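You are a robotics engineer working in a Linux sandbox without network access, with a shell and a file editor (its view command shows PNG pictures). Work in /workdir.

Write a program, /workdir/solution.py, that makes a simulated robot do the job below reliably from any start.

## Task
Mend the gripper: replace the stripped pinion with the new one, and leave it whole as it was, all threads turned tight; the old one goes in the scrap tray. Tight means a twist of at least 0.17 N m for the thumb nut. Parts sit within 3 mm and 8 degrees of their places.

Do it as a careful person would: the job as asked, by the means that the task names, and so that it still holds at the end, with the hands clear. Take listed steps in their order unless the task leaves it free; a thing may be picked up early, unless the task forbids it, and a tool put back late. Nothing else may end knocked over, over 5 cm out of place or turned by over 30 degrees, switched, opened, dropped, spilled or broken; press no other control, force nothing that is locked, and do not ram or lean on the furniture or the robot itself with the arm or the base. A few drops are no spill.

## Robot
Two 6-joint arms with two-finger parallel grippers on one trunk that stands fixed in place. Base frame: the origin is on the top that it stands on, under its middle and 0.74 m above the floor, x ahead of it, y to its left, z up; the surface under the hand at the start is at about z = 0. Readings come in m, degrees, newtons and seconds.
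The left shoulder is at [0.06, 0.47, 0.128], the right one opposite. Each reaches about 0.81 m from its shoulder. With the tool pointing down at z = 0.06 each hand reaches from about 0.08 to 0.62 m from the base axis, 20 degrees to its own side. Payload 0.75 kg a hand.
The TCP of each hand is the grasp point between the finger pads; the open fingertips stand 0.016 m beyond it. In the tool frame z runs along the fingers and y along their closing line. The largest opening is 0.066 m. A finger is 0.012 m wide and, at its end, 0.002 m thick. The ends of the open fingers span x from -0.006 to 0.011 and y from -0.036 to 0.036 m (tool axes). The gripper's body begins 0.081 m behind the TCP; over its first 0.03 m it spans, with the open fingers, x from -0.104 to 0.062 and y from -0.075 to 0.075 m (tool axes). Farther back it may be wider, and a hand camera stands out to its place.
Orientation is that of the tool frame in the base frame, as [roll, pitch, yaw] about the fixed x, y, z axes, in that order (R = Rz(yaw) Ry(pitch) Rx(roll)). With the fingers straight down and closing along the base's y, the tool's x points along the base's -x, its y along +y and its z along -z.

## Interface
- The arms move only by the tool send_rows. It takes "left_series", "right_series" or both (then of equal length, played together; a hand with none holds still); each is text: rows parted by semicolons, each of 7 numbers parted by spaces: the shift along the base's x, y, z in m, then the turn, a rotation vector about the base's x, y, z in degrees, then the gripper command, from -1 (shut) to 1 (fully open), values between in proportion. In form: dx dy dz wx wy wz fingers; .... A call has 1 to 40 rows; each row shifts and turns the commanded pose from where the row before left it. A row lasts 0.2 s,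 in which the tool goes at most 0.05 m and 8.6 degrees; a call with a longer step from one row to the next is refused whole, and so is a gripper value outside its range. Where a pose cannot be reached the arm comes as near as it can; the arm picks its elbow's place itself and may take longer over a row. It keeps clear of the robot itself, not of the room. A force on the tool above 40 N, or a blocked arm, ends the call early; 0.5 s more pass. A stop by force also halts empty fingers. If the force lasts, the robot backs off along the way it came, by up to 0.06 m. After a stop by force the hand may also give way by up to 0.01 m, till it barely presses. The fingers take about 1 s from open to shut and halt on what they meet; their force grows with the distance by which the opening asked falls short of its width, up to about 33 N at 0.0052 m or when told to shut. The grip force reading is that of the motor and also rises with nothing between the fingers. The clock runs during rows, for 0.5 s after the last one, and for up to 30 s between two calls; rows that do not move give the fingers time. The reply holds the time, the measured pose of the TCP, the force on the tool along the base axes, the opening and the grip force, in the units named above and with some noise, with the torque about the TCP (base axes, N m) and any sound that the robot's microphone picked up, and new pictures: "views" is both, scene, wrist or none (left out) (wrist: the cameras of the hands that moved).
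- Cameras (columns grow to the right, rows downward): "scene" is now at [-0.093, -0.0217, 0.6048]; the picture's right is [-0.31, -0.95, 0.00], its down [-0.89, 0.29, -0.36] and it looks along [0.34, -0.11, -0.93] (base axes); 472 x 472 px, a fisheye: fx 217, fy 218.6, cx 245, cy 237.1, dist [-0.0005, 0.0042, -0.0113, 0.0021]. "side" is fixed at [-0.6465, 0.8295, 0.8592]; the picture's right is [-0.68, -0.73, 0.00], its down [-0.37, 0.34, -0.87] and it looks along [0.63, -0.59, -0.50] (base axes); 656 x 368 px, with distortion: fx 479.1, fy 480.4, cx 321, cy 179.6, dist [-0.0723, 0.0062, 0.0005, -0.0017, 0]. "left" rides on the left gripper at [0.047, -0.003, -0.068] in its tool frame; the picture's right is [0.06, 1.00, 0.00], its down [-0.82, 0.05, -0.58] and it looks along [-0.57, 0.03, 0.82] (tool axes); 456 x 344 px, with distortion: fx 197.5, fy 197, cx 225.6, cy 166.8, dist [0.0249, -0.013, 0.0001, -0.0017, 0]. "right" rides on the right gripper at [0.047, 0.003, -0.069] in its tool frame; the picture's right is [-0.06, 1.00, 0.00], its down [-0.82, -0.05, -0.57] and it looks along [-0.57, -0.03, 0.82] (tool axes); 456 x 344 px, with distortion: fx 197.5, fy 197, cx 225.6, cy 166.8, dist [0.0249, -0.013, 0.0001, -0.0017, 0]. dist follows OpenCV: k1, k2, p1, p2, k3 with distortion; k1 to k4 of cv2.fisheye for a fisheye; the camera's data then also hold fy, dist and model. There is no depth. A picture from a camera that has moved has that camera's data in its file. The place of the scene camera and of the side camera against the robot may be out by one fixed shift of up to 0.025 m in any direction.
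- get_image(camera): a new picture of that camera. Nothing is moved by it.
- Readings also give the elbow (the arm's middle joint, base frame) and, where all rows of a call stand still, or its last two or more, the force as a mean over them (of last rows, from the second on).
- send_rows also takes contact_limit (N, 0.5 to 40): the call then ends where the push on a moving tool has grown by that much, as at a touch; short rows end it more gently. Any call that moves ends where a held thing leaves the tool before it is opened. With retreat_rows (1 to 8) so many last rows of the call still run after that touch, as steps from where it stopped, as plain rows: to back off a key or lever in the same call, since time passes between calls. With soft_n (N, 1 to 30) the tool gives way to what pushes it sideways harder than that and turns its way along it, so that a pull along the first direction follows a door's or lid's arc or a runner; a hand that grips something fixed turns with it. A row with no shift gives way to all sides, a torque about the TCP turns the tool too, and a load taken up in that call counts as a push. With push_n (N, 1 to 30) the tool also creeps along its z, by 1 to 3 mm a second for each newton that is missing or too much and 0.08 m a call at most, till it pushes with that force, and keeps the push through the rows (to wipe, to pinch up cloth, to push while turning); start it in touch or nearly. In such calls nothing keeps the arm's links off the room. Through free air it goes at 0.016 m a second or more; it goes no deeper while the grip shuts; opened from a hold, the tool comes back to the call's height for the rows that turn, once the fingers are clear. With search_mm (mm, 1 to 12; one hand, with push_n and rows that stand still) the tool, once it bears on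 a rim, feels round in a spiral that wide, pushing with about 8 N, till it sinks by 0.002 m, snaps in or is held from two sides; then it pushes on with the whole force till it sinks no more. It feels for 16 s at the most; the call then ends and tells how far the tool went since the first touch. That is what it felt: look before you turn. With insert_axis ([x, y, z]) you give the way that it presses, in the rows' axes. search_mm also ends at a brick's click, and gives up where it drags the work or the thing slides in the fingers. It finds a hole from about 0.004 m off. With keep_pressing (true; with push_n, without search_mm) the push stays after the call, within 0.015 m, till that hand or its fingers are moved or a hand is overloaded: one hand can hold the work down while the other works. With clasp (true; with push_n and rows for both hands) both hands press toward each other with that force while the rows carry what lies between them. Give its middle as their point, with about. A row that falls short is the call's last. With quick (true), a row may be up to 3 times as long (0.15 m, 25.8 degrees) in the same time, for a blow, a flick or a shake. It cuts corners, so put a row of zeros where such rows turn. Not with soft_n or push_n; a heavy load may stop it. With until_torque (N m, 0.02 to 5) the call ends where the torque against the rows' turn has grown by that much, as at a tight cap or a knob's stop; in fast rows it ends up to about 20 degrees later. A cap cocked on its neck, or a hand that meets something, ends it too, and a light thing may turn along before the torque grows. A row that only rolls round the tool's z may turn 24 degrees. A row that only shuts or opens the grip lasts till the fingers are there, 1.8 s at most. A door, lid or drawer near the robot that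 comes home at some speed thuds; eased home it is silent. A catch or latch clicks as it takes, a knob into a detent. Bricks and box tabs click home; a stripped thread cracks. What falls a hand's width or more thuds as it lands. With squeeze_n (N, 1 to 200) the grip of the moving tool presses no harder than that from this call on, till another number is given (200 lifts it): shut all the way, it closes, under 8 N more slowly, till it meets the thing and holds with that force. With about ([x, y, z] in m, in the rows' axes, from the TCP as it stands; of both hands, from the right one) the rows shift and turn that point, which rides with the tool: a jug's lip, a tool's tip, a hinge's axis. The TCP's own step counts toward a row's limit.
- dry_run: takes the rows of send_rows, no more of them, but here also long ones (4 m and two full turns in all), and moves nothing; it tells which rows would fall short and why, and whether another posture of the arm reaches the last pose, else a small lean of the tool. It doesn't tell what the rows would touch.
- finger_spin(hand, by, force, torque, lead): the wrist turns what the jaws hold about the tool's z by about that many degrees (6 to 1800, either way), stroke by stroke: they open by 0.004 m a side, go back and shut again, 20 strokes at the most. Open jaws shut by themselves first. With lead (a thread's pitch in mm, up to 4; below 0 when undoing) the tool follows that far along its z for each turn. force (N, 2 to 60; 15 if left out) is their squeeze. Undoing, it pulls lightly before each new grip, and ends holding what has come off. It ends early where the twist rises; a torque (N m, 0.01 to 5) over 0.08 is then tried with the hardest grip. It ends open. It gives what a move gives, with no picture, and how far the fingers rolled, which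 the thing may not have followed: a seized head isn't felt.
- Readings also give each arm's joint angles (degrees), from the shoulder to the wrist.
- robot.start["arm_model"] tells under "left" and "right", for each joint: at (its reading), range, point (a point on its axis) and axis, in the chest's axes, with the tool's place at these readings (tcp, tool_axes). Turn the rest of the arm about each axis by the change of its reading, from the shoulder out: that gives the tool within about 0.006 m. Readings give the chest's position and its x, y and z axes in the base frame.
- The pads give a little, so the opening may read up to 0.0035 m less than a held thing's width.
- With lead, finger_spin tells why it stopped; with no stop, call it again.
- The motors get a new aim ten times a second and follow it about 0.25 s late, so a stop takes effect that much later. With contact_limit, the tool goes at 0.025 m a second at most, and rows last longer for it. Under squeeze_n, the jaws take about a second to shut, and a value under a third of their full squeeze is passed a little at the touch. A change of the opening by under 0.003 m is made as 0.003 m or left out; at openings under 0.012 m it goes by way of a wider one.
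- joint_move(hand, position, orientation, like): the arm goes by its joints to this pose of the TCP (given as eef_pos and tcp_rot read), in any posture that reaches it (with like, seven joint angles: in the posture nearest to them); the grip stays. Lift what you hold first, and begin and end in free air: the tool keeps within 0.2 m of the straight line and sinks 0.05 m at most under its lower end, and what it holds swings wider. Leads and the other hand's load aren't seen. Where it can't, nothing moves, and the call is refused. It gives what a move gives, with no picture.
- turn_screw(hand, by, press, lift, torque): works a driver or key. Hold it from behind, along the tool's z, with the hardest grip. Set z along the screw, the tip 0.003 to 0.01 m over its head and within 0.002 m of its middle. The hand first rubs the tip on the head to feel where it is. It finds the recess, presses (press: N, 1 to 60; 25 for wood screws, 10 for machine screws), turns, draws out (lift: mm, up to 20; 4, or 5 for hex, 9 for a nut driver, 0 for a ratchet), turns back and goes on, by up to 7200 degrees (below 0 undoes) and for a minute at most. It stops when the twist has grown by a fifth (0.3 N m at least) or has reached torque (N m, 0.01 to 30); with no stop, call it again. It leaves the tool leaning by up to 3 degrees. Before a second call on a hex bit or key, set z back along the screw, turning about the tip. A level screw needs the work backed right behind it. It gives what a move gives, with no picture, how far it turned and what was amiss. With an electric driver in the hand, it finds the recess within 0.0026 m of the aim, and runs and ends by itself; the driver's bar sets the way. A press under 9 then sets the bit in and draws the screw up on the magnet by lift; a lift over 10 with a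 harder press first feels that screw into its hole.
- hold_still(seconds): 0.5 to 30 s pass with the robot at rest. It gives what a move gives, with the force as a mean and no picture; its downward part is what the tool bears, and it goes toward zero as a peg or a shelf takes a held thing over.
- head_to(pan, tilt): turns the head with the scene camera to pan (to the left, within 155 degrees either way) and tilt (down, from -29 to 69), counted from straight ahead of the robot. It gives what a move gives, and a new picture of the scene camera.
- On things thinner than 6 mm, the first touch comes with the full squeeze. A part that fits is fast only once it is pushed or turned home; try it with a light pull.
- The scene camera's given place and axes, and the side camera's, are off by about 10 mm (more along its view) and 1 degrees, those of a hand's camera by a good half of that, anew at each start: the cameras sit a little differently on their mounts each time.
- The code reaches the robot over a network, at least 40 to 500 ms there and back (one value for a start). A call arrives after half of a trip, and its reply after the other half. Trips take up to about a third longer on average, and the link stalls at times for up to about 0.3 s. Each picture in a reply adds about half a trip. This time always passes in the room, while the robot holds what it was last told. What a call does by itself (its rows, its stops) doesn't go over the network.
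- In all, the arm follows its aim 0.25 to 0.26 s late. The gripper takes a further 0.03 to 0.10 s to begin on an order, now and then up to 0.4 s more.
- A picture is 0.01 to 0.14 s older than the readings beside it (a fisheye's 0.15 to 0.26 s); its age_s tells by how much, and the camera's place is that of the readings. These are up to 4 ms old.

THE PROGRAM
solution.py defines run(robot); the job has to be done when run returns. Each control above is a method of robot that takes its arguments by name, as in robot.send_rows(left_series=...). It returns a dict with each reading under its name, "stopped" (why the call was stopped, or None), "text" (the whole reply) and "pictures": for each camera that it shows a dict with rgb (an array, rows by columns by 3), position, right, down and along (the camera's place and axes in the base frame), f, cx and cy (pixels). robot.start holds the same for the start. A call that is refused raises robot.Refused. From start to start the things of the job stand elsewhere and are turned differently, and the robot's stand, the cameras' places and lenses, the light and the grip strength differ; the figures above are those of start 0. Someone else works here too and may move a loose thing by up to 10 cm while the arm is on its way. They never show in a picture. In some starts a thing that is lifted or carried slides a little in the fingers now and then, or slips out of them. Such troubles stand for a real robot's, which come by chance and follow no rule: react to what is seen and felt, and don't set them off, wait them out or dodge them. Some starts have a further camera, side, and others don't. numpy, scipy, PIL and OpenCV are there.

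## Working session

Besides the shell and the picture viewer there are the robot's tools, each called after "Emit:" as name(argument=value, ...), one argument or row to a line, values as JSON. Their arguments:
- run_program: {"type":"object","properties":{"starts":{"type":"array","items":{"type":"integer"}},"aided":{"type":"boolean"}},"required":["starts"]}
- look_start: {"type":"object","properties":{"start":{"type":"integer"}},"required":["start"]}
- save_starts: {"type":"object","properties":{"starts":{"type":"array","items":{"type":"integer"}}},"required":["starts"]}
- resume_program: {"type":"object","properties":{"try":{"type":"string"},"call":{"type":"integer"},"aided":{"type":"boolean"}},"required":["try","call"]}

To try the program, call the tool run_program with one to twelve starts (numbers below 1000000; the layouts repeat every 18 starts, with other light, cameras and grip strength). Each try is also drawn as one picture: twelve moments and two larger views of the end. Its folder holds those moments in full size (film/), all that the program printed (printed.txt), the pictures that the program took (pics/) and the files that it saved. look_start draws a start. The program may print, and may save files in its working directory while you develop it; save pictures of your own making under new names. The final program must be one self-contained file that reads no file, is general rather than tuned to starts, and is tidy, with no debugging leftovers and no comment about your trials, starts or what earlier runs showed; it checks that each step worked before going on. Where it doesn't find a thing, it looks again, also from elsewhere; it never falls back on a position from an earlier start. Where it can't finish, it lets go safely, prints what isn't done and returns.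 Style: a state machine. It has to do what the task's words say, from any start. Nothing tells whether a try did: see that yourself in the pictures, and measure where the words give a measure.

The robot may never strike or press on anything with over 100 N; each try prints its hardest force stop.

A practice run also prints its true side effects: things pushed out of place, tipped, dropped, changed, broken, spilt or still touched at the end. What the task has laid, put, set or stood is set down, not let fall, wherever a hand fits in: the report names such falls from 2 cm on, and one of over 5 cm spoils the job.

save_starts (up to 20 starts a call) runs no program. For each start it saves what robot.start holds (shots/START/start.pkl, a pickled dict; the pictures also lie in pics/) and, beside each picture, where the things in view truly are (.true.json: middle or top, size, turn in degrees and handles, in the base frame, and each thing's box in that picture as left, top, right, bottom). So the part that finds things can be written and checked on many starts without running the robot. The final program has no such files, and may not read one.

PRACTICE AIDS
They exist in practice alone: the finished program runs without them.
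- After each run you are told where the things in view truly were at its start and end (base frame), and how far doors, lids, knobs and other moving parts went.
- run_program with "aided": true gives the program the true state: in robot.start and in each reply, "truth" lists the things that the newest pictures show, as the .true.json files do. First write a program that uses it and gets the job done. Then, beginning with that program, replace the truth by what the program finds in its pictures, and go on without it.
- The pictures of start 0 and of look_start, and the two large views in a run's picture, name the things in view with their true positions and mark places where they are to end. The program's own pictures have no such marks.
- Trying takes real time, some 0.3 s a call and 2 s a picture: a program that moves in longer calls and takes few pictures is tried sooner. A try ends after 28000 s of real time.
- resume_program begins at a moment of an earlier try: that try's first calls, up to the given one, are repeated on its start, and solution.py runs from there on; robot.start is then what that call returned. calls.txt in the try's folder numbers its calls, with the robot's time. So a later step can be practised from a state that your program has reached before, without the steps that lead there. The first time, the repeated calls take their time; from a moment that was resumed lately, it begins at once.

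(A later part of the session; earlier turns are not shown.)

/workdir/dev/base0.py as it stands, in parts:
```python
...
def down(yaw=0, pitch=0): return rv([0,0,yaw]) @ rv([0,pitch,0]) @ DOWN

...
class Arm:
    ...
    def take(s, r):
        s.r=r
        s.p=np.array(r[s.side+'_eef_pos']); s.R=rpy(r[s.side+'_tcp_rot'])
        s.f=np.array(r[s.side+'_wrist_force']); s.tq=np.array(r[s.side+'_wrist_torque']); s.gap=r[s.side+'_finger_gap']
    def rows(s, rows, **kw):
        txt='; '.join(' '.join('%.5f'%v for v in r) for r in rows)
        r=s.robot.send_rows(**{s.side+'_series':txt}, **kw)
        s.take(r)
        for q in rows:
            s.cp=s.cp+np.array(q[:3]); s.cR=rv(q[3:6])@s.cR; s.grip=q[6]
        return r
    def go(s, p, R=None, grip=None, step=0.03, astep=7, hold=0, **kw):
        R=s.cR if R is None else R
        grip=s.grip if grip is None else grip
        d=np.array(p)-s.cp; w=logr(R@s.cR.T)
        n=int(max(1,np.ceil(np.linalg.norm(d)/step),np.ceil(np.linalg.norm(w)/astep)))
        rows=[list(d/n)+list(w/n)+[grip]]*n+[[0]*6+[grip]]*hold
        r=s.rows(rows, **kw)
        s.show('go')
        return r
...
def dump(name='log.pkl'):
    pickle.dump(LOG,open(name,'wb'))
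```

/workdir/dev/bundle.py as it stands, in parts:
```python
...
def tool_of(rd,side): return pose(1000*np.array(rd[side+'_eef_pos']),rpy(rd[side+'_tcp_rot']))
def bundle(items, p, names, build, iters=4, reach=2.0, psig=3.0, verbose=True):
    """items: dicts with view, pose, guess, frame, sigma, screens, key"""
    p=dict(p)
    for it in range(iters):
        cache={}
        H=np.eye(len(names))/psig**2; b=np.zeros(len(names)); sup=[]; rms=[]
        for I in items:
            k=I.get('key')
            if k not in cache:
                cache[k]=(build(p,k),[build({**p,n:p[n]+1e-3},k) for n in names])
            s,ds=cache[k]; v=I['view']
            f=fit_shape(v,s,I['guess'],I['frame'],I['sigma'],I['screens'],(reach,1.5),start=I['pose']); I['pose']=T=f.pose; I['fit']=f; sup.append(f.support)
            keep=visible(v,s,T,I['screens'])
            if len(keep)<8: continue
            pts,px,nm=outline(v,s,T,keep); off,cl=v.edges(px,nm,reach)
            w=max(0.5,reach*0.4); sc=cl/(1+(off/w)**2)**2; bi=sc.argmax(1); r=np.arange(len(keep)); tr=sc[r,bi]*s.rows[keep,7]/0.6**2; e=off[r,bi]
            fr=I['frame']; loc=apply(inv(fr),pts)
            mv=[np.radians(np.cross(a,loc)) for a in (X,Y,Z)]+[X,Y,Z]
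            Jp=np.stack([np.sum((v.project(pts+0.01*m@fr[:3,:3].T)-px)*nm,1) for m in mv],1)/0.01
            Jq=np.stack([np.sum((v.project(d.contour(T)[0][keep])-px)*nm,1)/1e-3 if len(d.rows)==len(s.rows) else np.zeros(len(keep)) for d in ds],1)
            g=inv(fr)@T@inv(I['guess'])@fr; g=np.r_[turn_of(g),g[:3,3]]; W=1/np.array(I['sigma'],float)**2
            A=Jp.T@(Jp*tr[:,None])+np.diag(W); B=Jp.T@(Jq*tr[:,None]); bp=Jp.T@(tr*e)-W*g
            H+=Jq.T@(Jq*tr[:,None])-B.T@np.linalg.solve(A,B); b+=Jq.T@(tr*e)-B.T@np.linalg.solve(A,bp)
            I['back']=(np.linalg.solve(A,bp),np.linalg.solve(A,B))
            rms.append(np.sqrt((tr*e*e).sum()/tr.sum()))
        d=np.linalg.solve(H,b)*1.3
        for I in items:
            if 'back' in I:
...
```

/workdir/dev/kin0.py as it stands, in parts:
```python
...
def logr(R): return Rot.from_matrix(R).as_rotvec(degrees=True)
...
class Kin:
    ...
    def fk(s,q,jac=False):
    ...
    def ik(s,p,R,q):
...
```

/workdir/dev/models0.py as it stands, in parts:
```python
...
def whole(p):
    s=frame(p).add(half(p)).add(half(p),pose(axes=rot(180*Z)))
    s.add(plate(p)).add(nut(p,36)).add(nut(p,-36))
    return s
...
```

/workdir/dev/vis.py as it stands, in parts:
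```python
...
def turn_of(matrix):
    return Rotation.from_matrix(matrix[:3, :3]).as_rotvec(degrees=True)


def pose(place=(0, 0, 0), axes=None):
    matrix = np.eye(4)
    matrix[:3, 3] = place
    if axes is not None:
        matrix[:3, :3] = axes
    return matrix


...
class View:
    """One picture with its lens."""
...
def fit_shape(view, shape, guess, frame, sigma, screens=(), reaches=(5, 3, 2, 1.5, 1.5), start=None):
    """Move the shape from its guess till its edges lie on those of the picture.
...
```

View /tmp/m.png

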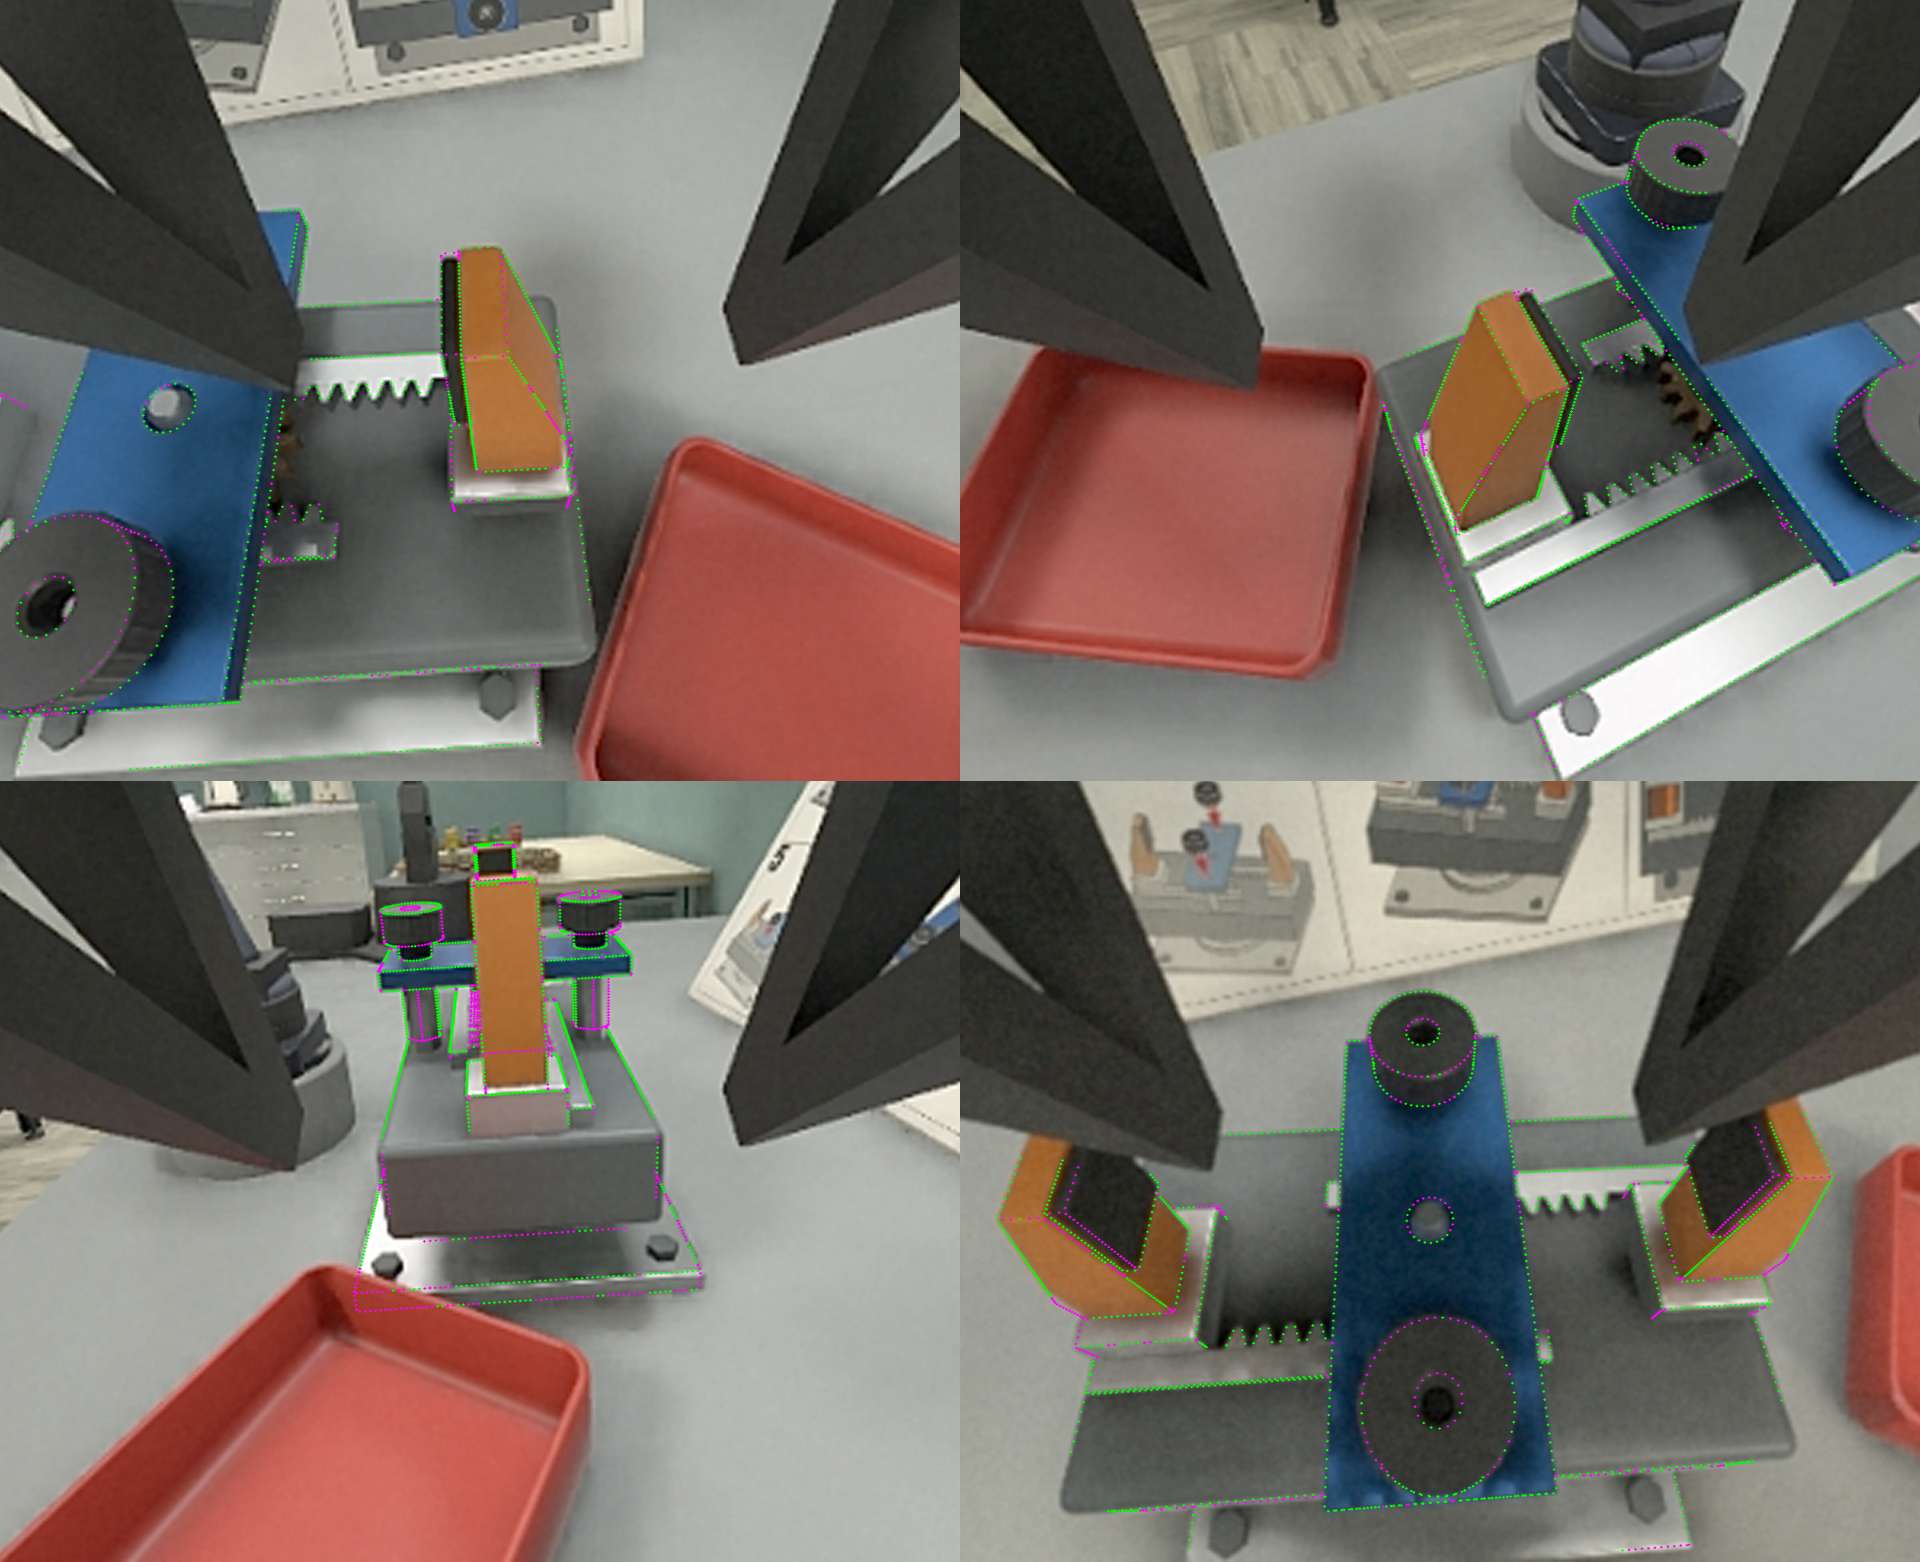

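```bash
cd /workdir; export OPENBLAS_NUM_THREADS=1; python3 - <<'EOF'
s=open('dev/bundle.py').read()
s=s.replace("cache[k]=(build(p,k),[build({**p,n:p[n]+1e-3},k) for n in names])","""s=build(p,k); ds=[]
                for n in names:
                    d=build({**p,n:p[n]+1e-3},k); d.sg=1
                    if len(d.rows)!=len(s.rows): d=build({**p,n:p[n]-1e-3},k); d.sg=-1
                    ds.append(d)
                cache[k]=(s,ds)""")
s=s.replace("*nm,1)/1e-3 if","*nm,1)/1e-3*d.sg if")
open('dev/bundle.py','w').write(s)
EOF
cat > /tmp/h.py <<'EOF'
import sys; sys.path.insert(0,'/workdir/dev')
from bundle import *
from mont import mont
np.set_printoptions(precision=2,suppress=True,linewidth=200)
p,items=pickle.load(open('/tmp/items2.pkl','rb'))
p.update(ht=74,hr=3,hb=40,hx=45,hy=84,nr=12.01,sz0=74,rtip=12.03,tw=0.71,rw=0.83,rroot=16.51,sx=15.61)
names=[n for n in p if n not in ('plb','sht','shr','boltx','bolty','boltr','boltz','sph','ht','hr','sz0','rtip','rroot')]
p=bundle(items,p,names,lambda p,k:whole(p),iters=6,reach=2)
pickle.dump((p,items),open('/tmp/items3.pkl','wb'))
for I in items:
    true=pose(I['c'])@inv(I['pose'])@inv(I['M']); rd=I['tool']
    if I['id'][0]!=13: print(I['id'],'rd',rd[:3,3]-I['c'],'yaw %4.0f'%np.degrees(np.arctan2(-rd[1,0],-rd[0,0])),'dp',true[:3,3]-rd[:3,3],'dR',turn_of(true[:3,:3]@rd[:3,:3].T),I['fit'].spread[3:])
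S=whole(p); I=items[23]; M=I['M']
s0=pickle.load(open(f'/workdir/shots/7/start.pkl','rb')); M0=inv(tool_of(s0,'right'))@View(s0['pictures']['right']).given
T=items[25]['pose']
for tag,side,r in pickle.load(open(f'/workdir/runs/003_start7/log.pkl','rb')):
    if tag!='step': continue
    v=View(r['pictures'][side]); rd=v.given@inv(M0)
    f=fit_shape(v,S,T,inv(M),[3]*3+[8]*3,I['screens'],(8,6,4,3,2,1.5)); T=f.pose
    true=pose(I['c'])@inv(T)@inv(M)
    print('rd',rd[:3,3]-I['c'],'dp',true[:3,3]-rd[:3,3],'dR',turn_of(true[:3,:3]@rd[:3,:3].T),'%.2f'%f.support)
EOF
time python3 /tmp/h.py | awk 'NR<48 || NR%2'
```

```text
0 support 0.727 min 0.663 rms 0.313 maxstep 1.33
1 support 0.744 min 0.671 rms 0.295 maxstep 0.41
2 support 0.751 min 0.676 rms 0.292 maxstep 0.25
3 support 0.756 min 0.676 rms 0.290 maxstep 0.18
4 support 0.756 min 0.675 rms 0.289 maxstep 0.13
5 support 0.754 min 0.676 rms 0.289 maxstep 0.08
hx=45.59(0.01) hy=84.53(0.02) hb=38.07(0.14) bx=63.51(0.02) by=73.63(0.04) bt=7.72(0.10) sx=15.66(0.01) sy0=54.45(0.01) sy1=80.97(0.03) st=89.63(0.03) jx=9.69(0.01) jy=60.31(0.01) jyt=67.13(0.02) jyb=80.94(0.04) jt=151.49(0.02) jk=102.14(0.16) px=8.91(0.01) py=57.43(0.01) pz0=120.15(0.03) pz1=151.40(0.02) rt=81.89(0.03) rb=23.82(0.01) ry0=-27.82(0.03) ry1=79.77(0.05) rph=3.18(0.01) tw=0.71(0.02) rw=0.74(0.02) plx=48.95(0.01) ply=19.91(0.01) plh=5.03(0.02) nr=12.49(0.01) nz=122.77(0.04) nn=6.56(0.06) nh=3.56(0.01) so=7.70(0.08)
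(0, 'right') rd [ -0.32 -66.58 203.54] yaw    0 dp [-1.63 -1.79  0.39] dR [0.29 1.21 0.49] [0.09 0.07 0.12]
(0, 'right') rd [ -2.05 -67.56 162.87] yaw   -0 dp [-1.8  -1.34  0.44] dR [0.27 1.2  0.38] [0.07 0.04 0.1 ]
(0, 'right') rd [ -0.79 -67.87 200.76] yaw   45 dp [-1.87 -0.98  0.25] dR [0.24 1.21 0.49] [0.11 0.08 0.12]
(0, 'right') rd [ -2.18 -70.24 161.26] yaw   45 dp [-1.71 -0.35  0.36] dR [0.2  1.16 0.41] [0.08 0.05 0.09]
(0, 'right') rd [  0.63 -70.33 199.4 ] yaw   90 dp [-1.69 -0.39  0.1 ] dR [0.17 1.21 0.68] [0.09 0.1  0.1 ]
(0, 'right') rd [  1.   -70.75 163.1 ] yaw   90 dp [-2.38  0.01  0.25] dR [0.13 1.01 0.45] [0.06 0.07 0.08]
(0, 'right') rd [  -0.18 -178.58  170.36] yaw   90 dp [-2.89  0.95  0.1 ] dR [0.24 0.65 0.63] [0.22 0.17 0.2 ]
(0, 'right') rd [  -0.58 -179.    139.98] yaw   90 dp [-1.98  1.46  4.8 ] dR [-0.77  0.35  0.58] [0.18 0.18 0.2 ]
(0, 'right') rd [  0.52 -69.46 174.39] yaw  134 dp [-3.09 -0.23  0.21] dR [0.23 0.84 0.43] [0.08 0.06 0.1 ]
(0, 'right') rd [  1.09 -69.77 170.8 ] yaw  160 dp [-3.35 -0.39  0.21] dR [0.22 0.83 0.35] [0.07 0.05 0.09]
(0, 'right') rd [ -0.12 -69.46 167.95] yaw   90 dp [-2.36 -0.04  0.16] dR [0.12 1.06 0.5 ] [0.07 0.07 0.08]
(0, 'right') rd [ -1.2  -67.25 167.16] yaw    0 dp [-1.79 -1.39  0.43] dR [0.27 1.19 0.46] [0.07 0.04 0.1 ]
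(0, 'right') rd [ -0.94 -67.61 167.67] yaw  -45 dp [-2.36 -1.99 -0.13] dR [0.38 1.01 0.57] [0.1  0.06 0.1 ]
(0, 'right') rd [  0.06 -68.58 169.94] yaw  -90 dp [-3.   -2.21 -0.05] dR [0.59 0.86 0.46] [0.09 0.06 0.13]
(7, 'right') rd [  1.64 -32.83 188.13] yaw    0 dp [-1.56  1.43 -1.2 ] dR [ 0.09 -0.61  0.15] [0.08 0.07 0.07]
(7, 'right') rd [  1.74  -1.77 177.73] yaw    0 dp [-1.94  1.4  -1.31] dR [ 0.04 -0.74  0.1 ] [0.07 0.07 0.06]
(7, 'right') rd [-35.67  -1.1  151.6 ] yaw    0 dp [-1.79  1.49 -1.41] dR [ 0.16 -0.74  0.12] [0.08 0.06 0.08]
(7, 'right') rd [ 32.45  -3.19 162.24] yaw   -0 dp [-1.49  1.36 -1.45] dR [ 0.07 -0.46  0.12] [0.03 0.06 0.04]
(7, 'right') rd [ -0.69  -0.78 147.3 ] yaw    0 dp [-1.84  1.48 -1.64] dR [ 0.04 -0.89  0.16] [0.04 0.04 0.06]
(7, 'right') rd [ -3.28  -0.99 152.8 ] yaw   30 dp [-0.81  0.87 -1.12] dR [-0.03 -0.61  0.09] [0.04 0.05 0.05]
(7, 'right') rd [ -3.85  -0.25 153.71] yaw   60 dp [ 0.29  0.3  -1.38] dR [ 0.14 -0.36  0.17] [0.04 0.05 0.06]
(7, 'right') rd [ -4.89  -1.35 153.43] yaw   90 dp [ 1.47  0.66 -1.42] dR [-0.14 -0.39  0.12] [0.06 0.07 0.07]
(7, 'right') rd [ 14.89  -1.97 164.44] yaw  120 dp [ 1.89  1.56 -1.64] dR [-0.17 -0.5   0.1 ] [0.04 0.06 0.07]
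(7, 'right') rd [ 17.94   0.26 163.51] yaw   60 dp [ 0.49  0.26 -1.4 ] dR [-0.07 -0.37  0.16] [0.06 0.07 0.07]
(7, 'right') rd [  0.08   0.76 162.13] yaw    0 dp [-1.94  1.45 -1.52] dR [ 0.06 -0.88  0.15] [0.04 0.06 0.06]
(7, 'right') rd [ -0.87  -1.93 163.93] yaw  -40 dp [-2.25  2.79 -1.34] dR [ 0.04 -1.07  0.29] [0.05 0.06 0.06]
(7, 'right') rd [ -2.07  -2.53 166.24] yaw  -80 dp [-1.24  4.22 -1.3 ] dR [-0.09 -0.9   0.23] [0.08 0.08 0.09]
(7, 'right') rd [ -0.91  -0.36 160.97] yaw   -0 dp [-2.04  1.55 -1.48] dR [ 0.05 -0.92  0.17] [0.04 0.06 0.07]
(7, 'left') rd [ -1.14  32.13 189.04] yaw   -0 dp [-1.53 -3.72 -2.63] dR [-0.84 -2.06 -1.2 ] [0.08 0.07 0.07]
(7, 'left') rd [ -2.42   2.86 179.26] yaw   -0 dp [-1.56 -4.15 -2.76] dR [-0.8  -2.06 -1.25] [0.06 0.07 0.06]
(7, 'left') rd [-36.94  -0.23 164.  ] yaw    0 dp [-1.53 -4.24 -3.04] dR [-0.89 -1.94 -1.32] [0.08 0.07 0.08]
(7, 'left') rd [ 34.06   1.3  162.81] yaw    0 dp [-1.09 -4.11 -2.73] dR [-0.67 -1.85 -1.34] [0.03 0.06 0.04]
(7, 'left') rd [  1.79  -1.68 152.56] yaw    0 dp [-1.85 -3.9  -3.  ] dR [-0.81 -2.18 -1.38] [0.04 0.04 0.05]
(7, 'left') rd [ -0.67   2.38 152.97] yaw  -30 dp [-2.32 -4.05 -3.06] dR [-0.79 -2.11 -1.24] [0.03 0.04 0.04]
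(7, 'left') rd [  0.26   1.14 157.21] yaw  -60 dp [-2.52 -3.55 -2.68] dR [-0.6  -1.79 -1.19] [0.04 0.05 0.05]
(7, 'left') rd [  0.95   1.7  158.05] yaw  -90 dp [-2.94 -3.4  -3.05] dR [-0.49 -1.82 -1.16] [0.06 0.07 0.07]
(7, 'left') rd [ 19.9    1.62 168.69] yaw -120 dp [-2.71 -2.36 -2.99] dR [-0.53 -1.89 -1.14] [0.05 0.06 0.06]
(7, 'left') rd [ 21.02   0.67 165.66] yaw  -60 dp [-2.43 -3.73 -2.72] dR [-0.55 -1.83 -1.2 ] [0.07 0.07 0.07]
(7, 'left') rd [  0.99  -1.42 162.45] yaw   -0 dp [-1.93 -4.03 -3.08] dR [-0.81 -2.17 -1.31] [0.05 0.05 0.06]
(7, 'left') rd [ -1.72   0.08 161.52] yaw   40 dp [-1.09 -3.94 -2.8 ] dR [-0.72 -2.1  -1.44] [0.04 0.05 0.05]
(7, 'left') rd [ -0.86  -0.05 160.26] yaw    0 dp [-1.8  -4.14 -2.98] dR [-0.81 -2.18 -1.36] [0.04 0.05 0.05]
rd [  0.69  -0.63 160.66] dp [-0.25 -2.79 -4.34] dR [  2.98  -0.04 -37.32] 0.11
rd [  5.    -1.08 160.67] dp [-2.24 -4.78 -6.43] dR [  2.58  -0.49 -36.38] 0.11
rd [  9.11  -1.03 162.77] dp [ -2.82  -8.13 -10.4 ] dR [  4.82   0.37 -36.49] 0.08
rd [  7.41  -0.69 162.96] dp [-1.07 -7.61 -9.6 ] dR [  3.42   1.23 -36.28] 0.08
rd [  3.93  -0.61 162.18] dp [ 1.32 -5.87 -7.12] dR [  2.93   2.43 -36.11] 0.08
rd [  0.23   0.17 161.88] dp [ 3.33 -4.57 -5.21] dR [  3.09   2.93 -36.72] 0.09
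rd [ -4.54   1.09 161.7 ] dp [ 6.11 -2.49 -3.18] dR [  3.04   3.58 -38.16] 0.08
rd [ -6.26   1.02 161.6 ] dp [ 7.22 -1.32 -2.41] dR [  3.02   3.83 -38.58] 0.09
rd [ -3.06   0.53 161.6 ] dp [ 3.36 -2.44 -3.52] dR [  3.59   2.01 -37.67] 0.09
rd [ -1.98   2.78 165.62] dp [ 3.62 -3.77 -6.04] dR [  3.83   1.47 -37.61] 0.11
rd [ -1.29   6.59 165.42] dp [ 4.75 -5.02 -6.68] dR [  3.82   0.37 -36.95] 0.10
rd [ -0.7   11.14 166.21] dp [ 8.14 -7.65 -8.3 ] dR [  3.75   1.15 -35.63] 0.10
rd [ -1.05   8.68 156.76] dp [ 8.95 -4.62  1.38] dR [  4.31   1.13 -34.76] 0.10
rd [ -1.4    5.17 149.12] dp [11.17  2.42  5.54] dR [  0.38   1.03 -34.38] 0.09
rd [ -2.21   0.85 150.22] dp [12.08  6.96  5.77] dR [ -1.52   1.84 -34.1 ] 0.09
rd [ -2.29  -2.25 150.72] dp [12.95 11.87 13.65] dR [ -1.26   1.65 -34.4 ] 0.09
rd [ -2.7   -5.12 150.62] dp [11.71 12.73 13.4 ] dR [ -1.84   1.79 -34.31] 0.11
rd [ -2.04  -1.13 159.71] dp [16.56 13.38  8.4 ] dR [ -5.01   5.6  -33.35] 0.09
rd [ -1.96  -1.17 163.29] dp [17.   15.67  4.14] dR [ -7.84   4.88 -33.45] 0.09
rd [ -1.95  -0.96 168.9 ] dp [16.45 18.47 -1.44] dR [-11.81   3.97 -32.44] 0.11
rd [ -1.83  -0.65 176.  ] dp [15.82 19.34 -4.88] dR [-11.15   3.14 -32.21] 0.12
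rd [ -1.67   0.21 175.83] dp [15.98 18.95 -4.76] dR [-10.92   3.28 -31.96] 0.11
rd [ -1.66   1.07 171.73] dp [16.52 18.36 -5.31] dR [-11.34   2.97 -32.63] 0.11
rd [ -1.6    0.81 166.91] dp [16.07 18.66 -3.78] dR [-12.7    1.86 -33.43] 0.12
rd [ -1.75  -0.2  158.9 ] dp [15.69 18.6  -0.26] dR [-13.61   2.08 -33.67] 0.12
rd [ -1.84  -0.42 157.01] dp [15.54 18.6   2.01] dR [-14.07   2.15 -33.7 ] 0.10
rd [ -1.92  -1.39 159.37] dp [14.89 19.17  2.71] dR [-14.31   1.68 -33.78] 0.12
real	0m41.193s
user	0m40.573s
sys	0m0.604s
```

```bash
cd /workdir; export OPENBLAS_NUM_THREADS=1; cat > /tmp/h2.py <<'EOF'
import sys; sys.path.insert(0,'/workdir/dev')
from bundle import *
np.set_printoptions(precision=2,suppress=True,linewidth=200)
p,items=pickle.load(open('/tmp/items3.pkl','rb'))
k=14
L=pickle.load(open(f'/workdir/runs/003_start7/log.pkl','rb'))
for tag,side,r in L:
    if tag!='fix': continue
    I=items[k]; k+=1
    true=pose(I['c'])@inv(I['pose'])@inv(I['M']); rd=tool_of(r['reading'],side)
    if side=='right' or k%2: print(I['id'],'yaw %4.0f'%np.degrees(np.arctan2(-rd[1,0],-rd[0,0])),'mount',(inv(rd)@I['view'].given)[:3,3],'dp',true[:3,3]-rd[:3,3],'dR',turn_of(true[:3,:3]@rd[:3,:3].T))
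S=whole(p); I=items[27]; M=I['M']
T=I['pose']; n=0
for tag,side,r in L:
    if tag!='step': continue
    v=View(r['pictures'][side]); rd=tool_of(r['reading'],side)
    f=fit_shape(v,S,T,inv(M),[3]*3+[8]*3,I['screens'],(12,8,6,4,3,2,1.5)); T=f.pose
    true=pose(I['c'])@inv(T)@inv(M); n+=1
    if n%2: print('rd',rd[:3,3]-I['c'],'dp',true[:3,3]-rd[:3,3],'dR',turn_of(true[:3,:3]@rd[:3,:3].T),'%.2f'%f.support)
EOF
python3 /tmp/h2.py
```

```text
(7, 'right') yaw    0 mount [ 47.85   2.72 -69.33] dp [-1.52  2.7  -0.87] dR [ 0.09 -0.61  0.06]
(7, 'right') yaw    0 mount [ 47.76   2.32 -69.03] dp [-1.8   2.22 -1.27] dR [-0.01 -0.74  0.01]
(7, 'right') yaw    0 mount [ 48.66   1.67 -68.31] dp [-2.56  1.69 -2.12] dR [ 0.16 -0.74  0.03]
(7, 'right') yaw   -0 mount [ 47.76   1.94 -69.12] dp [-1.34  1.87 -1.31] dR [ 0.05 -0.47  0.07]
(7, 'right') yaw    0 mount [ 48.17   1.6  -69.  ] dp [-2.13  1.6  -1.64] dR [ 0.01 -0.88  0.07]
(7, 'right') yaw   30 mount [ 48.63   2.06 -69.01] dp [-1.79  1.08 -1.12] dR [-0.08 -0.62  0.12]
(7, 'right') yaw   60 mount [ 48.22   3.15 -69.02] dp [-1.45  1.15 -1.27] dR [ 0.28 -0.4   0.3 ]
(7, 'right') yaw   90 mount [ 47.91   3.92 -69.01] dp [-1.13  0.8  -1.29] dR [-0.02 -0.48  0.3 ]
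(7, 'right') yaw  120 mount [ 47.71   3.55 -69.19] dp [-0.12  0.79 -1.3 ] dR [-0.02 -0.53  0.19]
(7, 'right') yaw   60 mount [ 48.43   3.31 -68.96] dp [-1.27  0.72 -1.38] dR [-0.04 -0.43 -0.01]
(7, 'right') yaw    0 mount [ 48.06   1.79 -69.06] dp [-2.16  1.61 -1.49] dR [-0.04 -0.84 -0.03]
(7, 'right') yaw  -40 mount [ 47.12   1.35 -69.62] dp [-1.82  2.16 -0.71] dR [ 0.   -1.    0.15]
(7, 'right') yaw  -80 mount [ 46.09   1.64 -68.81] dp [-0.91  2.49 -1.46] dR [-0.06 -0.78  0.08]
(7, 'right') yaw   -0 mount [ 48.05   1.61 -69.02] dp [-2.25  1.79 -1.5 ] dR [ 0.01 -0.86  0.2 ]
(7, 'left') yaw    0 mount [ 45.84  -4.94 -69.37] dp [-1.57 -4.8  -2.69] dR [-0.84 -2.08 -1.21]
(7, 'left') yaw   -0 mount [ 46.62  -4.06 -68.94] dp [-2.37 -4.37 -3.53] dR [-0.84 -1.93 -1.32]
(7, 'left') yaw   -0 mount [ 46.04  -4.01 -69.21] dp [-2.16 -3.87 -3.24] dR [-0.71 -2.14 -1.33]
(7, 'left') yaw  -60 mount [ 45.32  -2.47 -69.28] dp [-1.27 -3.31 -2.87] dR [-0.58 -1.73 -1.39]
(7, 'left') yaw -120 mount [ 46.37  -1.12 -69.53] dp [-0.22 -3.04 -3.  ] dR [-0.44 -1.85 -1.34]
(7, 'left') yaw   -0 mount [ 45.94  -4.05 -69.44] dp [-2.05 -4.06 -3.03] dR [-0.77 -2.21 -1.19]
(7, 'left') yaw   80 mount [ 48.33  -3.96 -69.49] dp [-1.33 -5.59 -2.93] dR [-0.33 -2.08 -1.18]
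rd [ -0.8  -0.7 161. ] dp [-2.12  1.8  -1.6 ] dR [ 0.   -0.87  0.1 ] 0.73
rd [  2.5  -0.8 160.5] dp [-1.59  1.42 -1.11] dR [-0.01 -0.65  0.04] 0.73
rd [  6.5  -1.5 161. ] dp [-1.24  1.54 -1.27] dR [-0.04 -0.78  0.04] 0.72
rd [  9.1  -1.2 162.9] dp [-1.87  1.69 -1.31] dR [-0.03 -0.69  0.06] 0.74
rd [  6.8  -1.  162.5] dp [-1.89  1.7  -1.35] dR [ 0.01 -0.72  0.04] 0.74
rd [  1.9  -0.3 162. ] dp [-1.82  1.61 -1.31] dR [-0.05 -0.74  0.13] 0.73
rd [ -2.5   0.2 162.1] dp [-2.13  1.8  -1.57] dR [-0.02 -0.9   0.06] 0.73
rd [ -6.3   1.  161.9] dp [-2.03  1.46 -1.57] dR [-0.   -0.95  0.05] 0.73
rd [ -4.6   0.4 161.6] dp [-2.16  1.76 -1.58] dR [-0.   -0.91  0.05] 0.72
rd [ -2.2   0.2 161.8] dp [-2.15  1.78 -1.43] dR [-0.02 -0.9   0.05] 0.73
rd [ -1.5   4.8 166.4] dp [-2.14  1.8  -1.63] dR [ 0.01 -0.87  0.14] 0.72
rd [ -0.9   7.9 166.1] dp [-2.3   1.72 -1.36] dR [-0.01 -0.85  0.14] 0.72
rd [ -0.7  10.1 162.8] dp [-2.27  1.58 -1.54] dR [-0.01 -0.92  0.15] 0.72
rd [ -1.4   6.8 151.9] dp [-1.93  1.3  -2.12] dR [-0.04 -0.92  0.17] 0.74
rd [ -1.8   3.2 150.6] dp [-2.    1.24 -2.  ] dR [ 0.04 -0.9   0.07] 0.73
rd [ -2.1  -1.  150.8] dp [-2.08  1.62 -1.47] dR [ 0.07 -0.89  0.15] 0.74
rd [ -2.8  -5.3 150.2] dp [-1.87  1.51 -1.41] dR [-0.03 -0.91  0.13] 0.74
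rd [ -2.2  -2.9 155.9] dp [-2.04  1.65 -1.31] dR [ 0.03 -0.92  0.11] 0.73
rd [ -2.1  -1.  163. ] dp [-1.92  1.55 -1.41] dR [ 0.02 -0.89  0.11] 0.71
rd [ -2.3  -1.7 165.7] dp [-1.87  1.54 -1.32] dR [ 0.04 -0.88  0.08] 0.73
rd [ -1.7  -0.8 173. ] dp [-2.29  1.6  -1.28] dR [ 0.04 -0.93  0.05] 0.73
rd [ -2.   -0.8 176. ] dp [-2.02  1.67 -1.36] dR [-0.03 -0.92  0.04] 0.73
rd [ -1.4   0.8 175.2] dp [-2.29  1.75 -1.85] dR [-0.02 -0.9   0.05] 0.73
rd [ -1.6   0.6 169.3] dp [-2.04  1.7  -1.46] dR [-0.03 -0.86  0.07] 0.72
rd [ -1.6  -0.3 161.7] dp [-2.16  1.48 -1.87] dR [ 0.03 -0.91  0.11] 0.73
rd [ -1.9  -0.5 157.3] dp [-1.83  1.69 -1.52] dR [ 0.01 -0.89  0.12] 0.74
rd [ -1.8  -0.9 157.3] dp [-1.99  1.46 -1.35] dR [ 0.04 -0.85  0.13] 0.74
```

```bash
cd /workdir; (cat dev/base0.py; sed -n '/^J=/,$p' dev/kin0.py; cat <<'EOF'
def run(robot):
    D=[]
    try:
      for side,sg in (('right',1),):
        A=Arm(robot,side); K=Kin(robot.start,side)
        B=Arm(robot,'left'); B.go([0.25,0.42,0.28])
        A.go([0.2,-0.02*sg,0.23],down(0))
        q=np.array(A.r[side+'_joint angles'])[J]; qc=K.ik(A.cp,A.cR,q)
        def rec(tag):
            D.append((tag,A.r['t'],qc.copy(),K.ik(A.p,A.R,q),A.f.copy(),A.tq.copy(),A.p.copy()))
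        for k in range(8):
            A.take(robot.hold_still(seconds=1.0)); rec(-1)
        for j,st,n in ((0,0.1,6),(1,0.4,9),(2,0.25,9),(3,0.25,8),(4,0.2,8),(5,0.25,5)):
            for s in [1]*n+[-1]*n+[1]*n:
                qc[j]+=s*st; p,R=K.fk(qc)
                A.rows([list(p-A.cp)+list(logr(R@A.cR.T))+[1]]); rec(j)
            qc[j]-=st*n; p,R=K.fk(qc); A.go(p,R); rec(-2)
    finally:
        pickle.dump(D,open('id.pkl','wb'))
EOF
) > solution.py; sed -i "s/        s.show('go')/        pass/" solution.py
```

```text
(no output)
```

Emit:
run_program(
  starts=[6,14],
)

```text
start 6: the program ran to its end; ended at 153 s after 151 calls; force stops 0; side effects: none; picture: runs/004_start6/film.png
truly, at the start (base frame, m): new pinion middle [0.279, 0.019, 0.01], turned -83.0 degrees; bridge plate middle [0.19, 0.03, 0.11], turned -90.0 degrees; thumb nut middle [0.154, 0.03, 0.124], turned -90.0 degrees; thumb nut middle [0.226, 0.03, 0.124], turned -90.0 degrees; stripped pinion middle [0.19, 0.03, 0.084], turned -90.0 degrees; scrap tray top [0.298, -0.202, 0.004], turned -104.0 degrees; scrap tray middle [0.298, -0.202, 0.016], turned -104.0 degrees; leaflet middle [0.513, -0.022, 0.133], turned -90.0 degrees; peg stand middle [0.21, 0.27, 0.012], turned -90.0 degrees
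truly, at the end (base frame, m): new pinion middle [0.279, 0.019, 0.01], turned -83.0 degrees; bridge plate middle [0.19, 0.03, 0.11], turned -90.0 degrees; thumb nut middle [0.154, 0.03, 0.124], turned -90.0 degrees; thumb nut middle [0.226, 0.03, 0.124], turned -90.0 degrees; scrap tray top [0.298, -0.202, 0.004], turned -104.0 degrees; scrap tray middle [0.298, -0.202, 0.016], turned -104.0 degrees; peg stand middle [0.21, 0.27, 0.012], turned -90.0 degrees; leaflet middle [0.513, -0.022, 0.133], turned -90.0 degrees

start 14: the program ran to its end; ended at 127 s after 151 calls; force stops 0; side effects: none; picture: runs/004_start14/film.png
truly, at the start (base frame, m): new pinion middle [0.172, 0.264, 0.01], turned 22.0 degrees; bridge plate middle [0.14, -0.07, 0.11], turned -90.0 degrees; thumb nut middle [0.104, -0.07, 0.124], turned -90.0 degrees; thumb nut middle [0.176, -0.07, 0.124], turned -90.0 degrees; scrap tray top [0.048, -0.27, 0.004], turned -86.0 degrees; leaflet middle [0.339, 0.021, 0.133], turned -98.0 degrees; scrap tray middle [0.048, -0.27, 0.016], turned -86.0 degrees
truly, at the end (base frame, m): new pinion middle [0.172, 0.264, 0.01], turned 22.0 degrees; bridge plate middle [0.14, -0.07, 0.11], turned -90.0 degrees; thumb nut middle [0.104, -0.07, 0.124], turned -90.0 degrees; thumb nut middle [0.176, -0.07, 0.124], turned -90.0 degrees; scrap tray top [0.048, -0.27, 0.004], turned -86.0 degrees; leaflet middle [0.339, 0.021, 0.133], turned -98.0 degrees; peg stand middle [0.16, 0.17, 0.012], turned -90.0 degrees; scrap tray middle [0.048, -0.27, 0.016], turned -86.0 degrees
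```

```bash
cd /workdir; cat > /tmp/a.py <<'EOF'
import pickle, numpy as np, glob
np.set_printoptions(precision=2,suppress=True,linewidth=250)
for f in sorted(glob.glob('/workdir/runs/004*/id.pkl')):
    D=pickle.load(open(f,'rb')); print(f)
    for d in D:
        if d[0]==-1: print(d[1],d[3]-d[2],d[4],d[6]*1000)
    for j in range(6):
        E=np.array([d[3]-d[2] for d in D if d[0]==j]); Q=np.array([d[3] for d in D if d[0]==j])
        print('J',j,'e',E[:,j]); print('   dq',np.diff(Q[:,j]), 'others sd',np.diff(Q,axis=0).std(0))
EOF
python3 /tmp/a.py
```

```text
/workdir/runs/004_start14/id.pkl
5.6 [ 0.35 -0.7   1.4  -0.45 -0.63  0.48] [ -5.7 -22.  -10.4] [197.9 -22.2 228.5]
7.2 [ 0.38 -0.62  1.24 -0.45 -0.54  0.5 ] [ -4.  -19.2  -8.3] [197.8 -21.9 228.7]
8.8 [ 0.37 -0.66  1.28 -0.42 -0.64  0.4 ] [ -3.3 -16.5  -8.3] [197.8 -21.7 228.8]
10.3 [ 0.37 -0.6   1.21 -0.42 -0.63  0.4 ] [ -4.4 -14.5  -7. ] [197.9 -21.5 228.7]
11.9 [ 0.37 -0.56  1.14 -0.42 -0.6   0.41] [ -4.2 -13.   -5.2] [197.9 -21.3 228.7]
13.5 [ 0.39 -0.54  1.11 -0.42 -0.59  0.42] [ -3.8 -12.4  -5.5] [197.8 -21.2 228.7]
15.0 [ 0.39 -0.52  1.1  -0.42 -0.6   0.42] [ -3.  -10.7  -3.6] [197.8 -21.1 228.6]
16.6 [ 0.4  -0.49  1.06 -0.42 -0.58  0.43] [ -3.  -10.2  -3.1] [197.8 -21.  228.6]
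J 0 e [0.32 0.22 0.14 0.19 0.24 0.15 0.26 0.36 0.45 0.53 0.53 0.57 0.49 0.38 0.32 0.26 0.3  0.26]
   dq [ 0.    0.02  0.15  0.15  0.02  0.   -0.   -0.01 -0.02 -0.09 -0.06  0.02 -0.01  0.04  0.04  0.14  0.06] others sd [0.07 0.04 0.07 0.02 0.09 0.07]
J 1 e [-0.48 -0.57 -0.62 -0.34 -0.53 -0.75 -0.47 -0.47 -0.33  0.11  0.44  0.93  1.27  1.65  2.    2.13  1.7   1.95  1.55  1.12  0.67  0.31 -0.14 -0.39 -0.4  -0.65 -0.54]
   dq [ 0.31  0.35  0.68  0.21  0.18  0.68  0.39  0.55  0.03 -0.07  0.09 -0.06 -0.02 -0.05 -0.28 -0.83 -0.15  0.   -0.04 -0.05  0.04 -0.05  0.15  0.39  0.15  0.52] others sd [0.03 0.31 0.1  0.08 0.13 0.03]
J 2 e [-0.22 -0.14  0.07 -0.04 -0.12  0.06  0.32  0.08  0.06  0.4   0.5   0.67  0.42  0.67  0.75  0.72  0.96  0.82  0.77  0.6   0.36  0.39  0.24  0.06 -0.2  -0.31 -0.06]
   dq [ 0.33  0.46  0.14  0.16  0.43  0.51  0.02  0.23  0.09 -0.15 -0.08 -0.5  -0.   -0.17 -0.28 -0.   -0.39  0.2   0.09  0.    0.29  0.1   0.06 -0.    0.14  0.5 ] others sd [0.04 0.06 0.25 0.09 0.19 0.03]
J 3 e [-0.82 -0.85 -0.81 -0.93 -0.86 -0.89 -1.04 -0.56 -0.31 -0.15 -0.51 -0.39 -0.11 -0.41 -0.25 -0.61 -0.67 -0.89 -0.92 -0.82 -1.07 -0.55 -0.8  -0.86]
   dq [ 0.22  0.29  0.13  0.32  0.22  0.1   0.73  0.   -0.1  -0.61 -0.13  0.03 -0.54 -0.1  -0.61  0.19  0.03  0.22  0.35  0.    0.77  0.    0.19] others sd [0.03 0.06 0.09 0.34 0.08 0.05]
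J 4 e [-0.48 -0.46 -0.69 -0.79 -0.9  -0.42 -0.62 -0.72 -0.24  0.07  0.04  0.26 -0.2   0.    0.21 -0.24 -0.53 -0.83 -1.05 -0.46 -0.63 -0.36 -0.54 -0.54]
   dq [ 0.23 -0.03  0.1   0.09  0.68  0.01  0.1   0.28  0.11 -0.23  0.02 -0.66  0.    0.01 -0.66 -0.08 -0.1  -0.02  0.79  0.03  0.47  0.02  0.2 ] others sd [0.03 0.06 0.13 0.09 0.32 0.02]
J 5 e [ 0.17  0.04 -0.25 -0.14 -0.1   0.26  0.5   0.51  0.77  0.64  0.36  0.11  0.14 -0.11 -0.09]
   dq [ 0.11 -0.03  0.35  0.29  0.11 -0.01 -0.24  0.01 -0.38 -0.03 -0.    0.28 -0.    0.27] others sd [0.03 0.04 0.11 0.09 0.14 0.2 ]
/workdir/runs/004_start6/id.pkl
6.3 [ 0.09 -0.66  0.52 -0.28  0.36  0.14] [ -4.2 -16.3  -6.8] [199.1 -23.7 232.7]
8.1 [ 0.1  -0.55  0.34 -0.28  0.44  0.16] [ -3.8 -13.1  -5.3] [199.1 -23.3 232.8]
9.8 [ 0.15 -0.53  0.36 -0.35  0.27  0.19] [ -2.8 -11.4  -2.9] [199.1 -22.7 232.5]
11.5 [ 0.15 -0.55  0.41 -0.32  0.15  0.2 ] [-3.8 -9.9 -2.5] [199.1 -22.4 232.4]
13.3 [ 0.15 -0.49  0.32 -0.32  0.18  0.19] [-3.4 -9.9 -2.9] [199.2 -22.2 232.4]
15.0 [ 0.15 -0.48  0.26 -0.32  0.23  0.19] [-2.3 -8.6 -1. ] [199.2 -22.2 232.6]
16.8 [ 0.14 -0.45  0.24 -0.32  0.22  0.18] [-1.7 -7.5 -1.7] [199.3 -22.1 232.5]
18.5 [ 0.14 -0.47  0.28 -0.29  0.1   0.19] [-0.9 -4.4  0.8] [199.3 -21.8 232.4]
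J 0 e [0.03 0.11 0.03 0.07 0.03 0.08 0.18 0.28 0.28 0.3  0.29 0.37 0.25 0.15 0.05 0.12 0.08 0.05]
   dq [ 0.18  0.02  0.14  0.06  0.15  0.    0.   -0.1  -0.08 -0.11 -0.03 -0.01  0.    0.    0.17  0.06  0.07] others sd [0.09 0.02 0.08 0.02 0.04 0.09]
J 1 e [-0.69 -1.   -0.96 -0.7  -1.09 -1.05 -0.89 -1.27 -1.16 -0.58 -0.16  0.25  0.6   0.92  1.29  1.6   1.61  1.73  1.24  0.85  0.42  0.01 -0.33 -0.78 -1.19 -0.98 -0.98]
   dq [ 0.09  0.44  0.66  0.01  0.43  0.57  0.02  0.51  0.18  0.02  0.01 -0.05 -0.08 -0.03 -0.09 -0.4  -0.28 -0.08  0.01 -0.03 -0.    0.06 -0.05 -0.02  0.61  0.4 ] others sd [0.03 0.27 0.15 0.06 0.13 0.03]
J 2 e [1.1  0.72 0.56 0.27 0.67 0.56 0.34 0.17 0.18 0.4  0.54 0.38 0.2  0.16 0.18 0.36 0.61 0.53 0.33 0.97 0.77 0.56 0.6  0.48 0.84 0.54 0.3 ]
   dq [-0.12  0.08 -0.04  0.65  0.15  0.03  0.08  0.26 -0.03 -0.11 -0.41 -0.44 -0.29 -0.23 -0.06 -0.   -0.33  0.05  0.89  0.05  0.04  0.29  0.14  0.6  -0.05  0.01] others sd [0.03 0.05 0.3  0.06 0.19 0.02]
J 3 e [-0.58 -0.51 -0.54 -0.56 -0.49 -0.52 -0.45 -0.38 -0.13 -0.07 -0.37 -0.21  0.04 -0.32 -0.07 -0.02 -0.49 -0.46 -0.74 -0.25 -0.47 -0.72 -0.23 -0.48]
   dq [ 0.32  0.22  0.22  0.32  0.22  0.32  0.32  0.   -0.19 -0.54 -0.1   0.   -0.61  0.   -0.19 -0.22  0.28 -0.03  0.74  0.03  0.    0.74 -0.  ] others sd [0.02 0.05 0.09 0.32 0.09 0.04]
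J 4 e [-0.58 -0.6  -0.38 -0.68 -0.9  -0.43 -0.59 -0.81 -0.63 -0.41 -0.37 -0.14 -0.1  -0.02 -0.12 -0.04 -0.21 -0.38 -0.68 -0.29 -0.45 -0.65 -0.54 -0.73]
   dq [ 0.17  0.43 -0.1  -0.02  0.67  0.04 -0.03 -0.01  0.02 -0.16  0.04 -0.16 -0.12 -0.3  -0.12  0.04  0.02 -0.09  0.59  0.04  0.    0.31  0.01] others sd [0.02 0.05 0.09 0.09 0.23 0.03]
J 5 e [-0.28 -0.07 -0.3  -0.34 -0.2   0.07  0.32  0.08  0.32  0.17 -0.08  0.05 -0.2  -0.12 -0.39]
   dq [ 0.46  0.02  0.22  0.38  0.02  0.   -0.49 -0.01 -0.4  -0.    0.38  0.01  0.32 -0.01] others sd [0.01 0.04 0.06 0.09 0.06 0.27]
```

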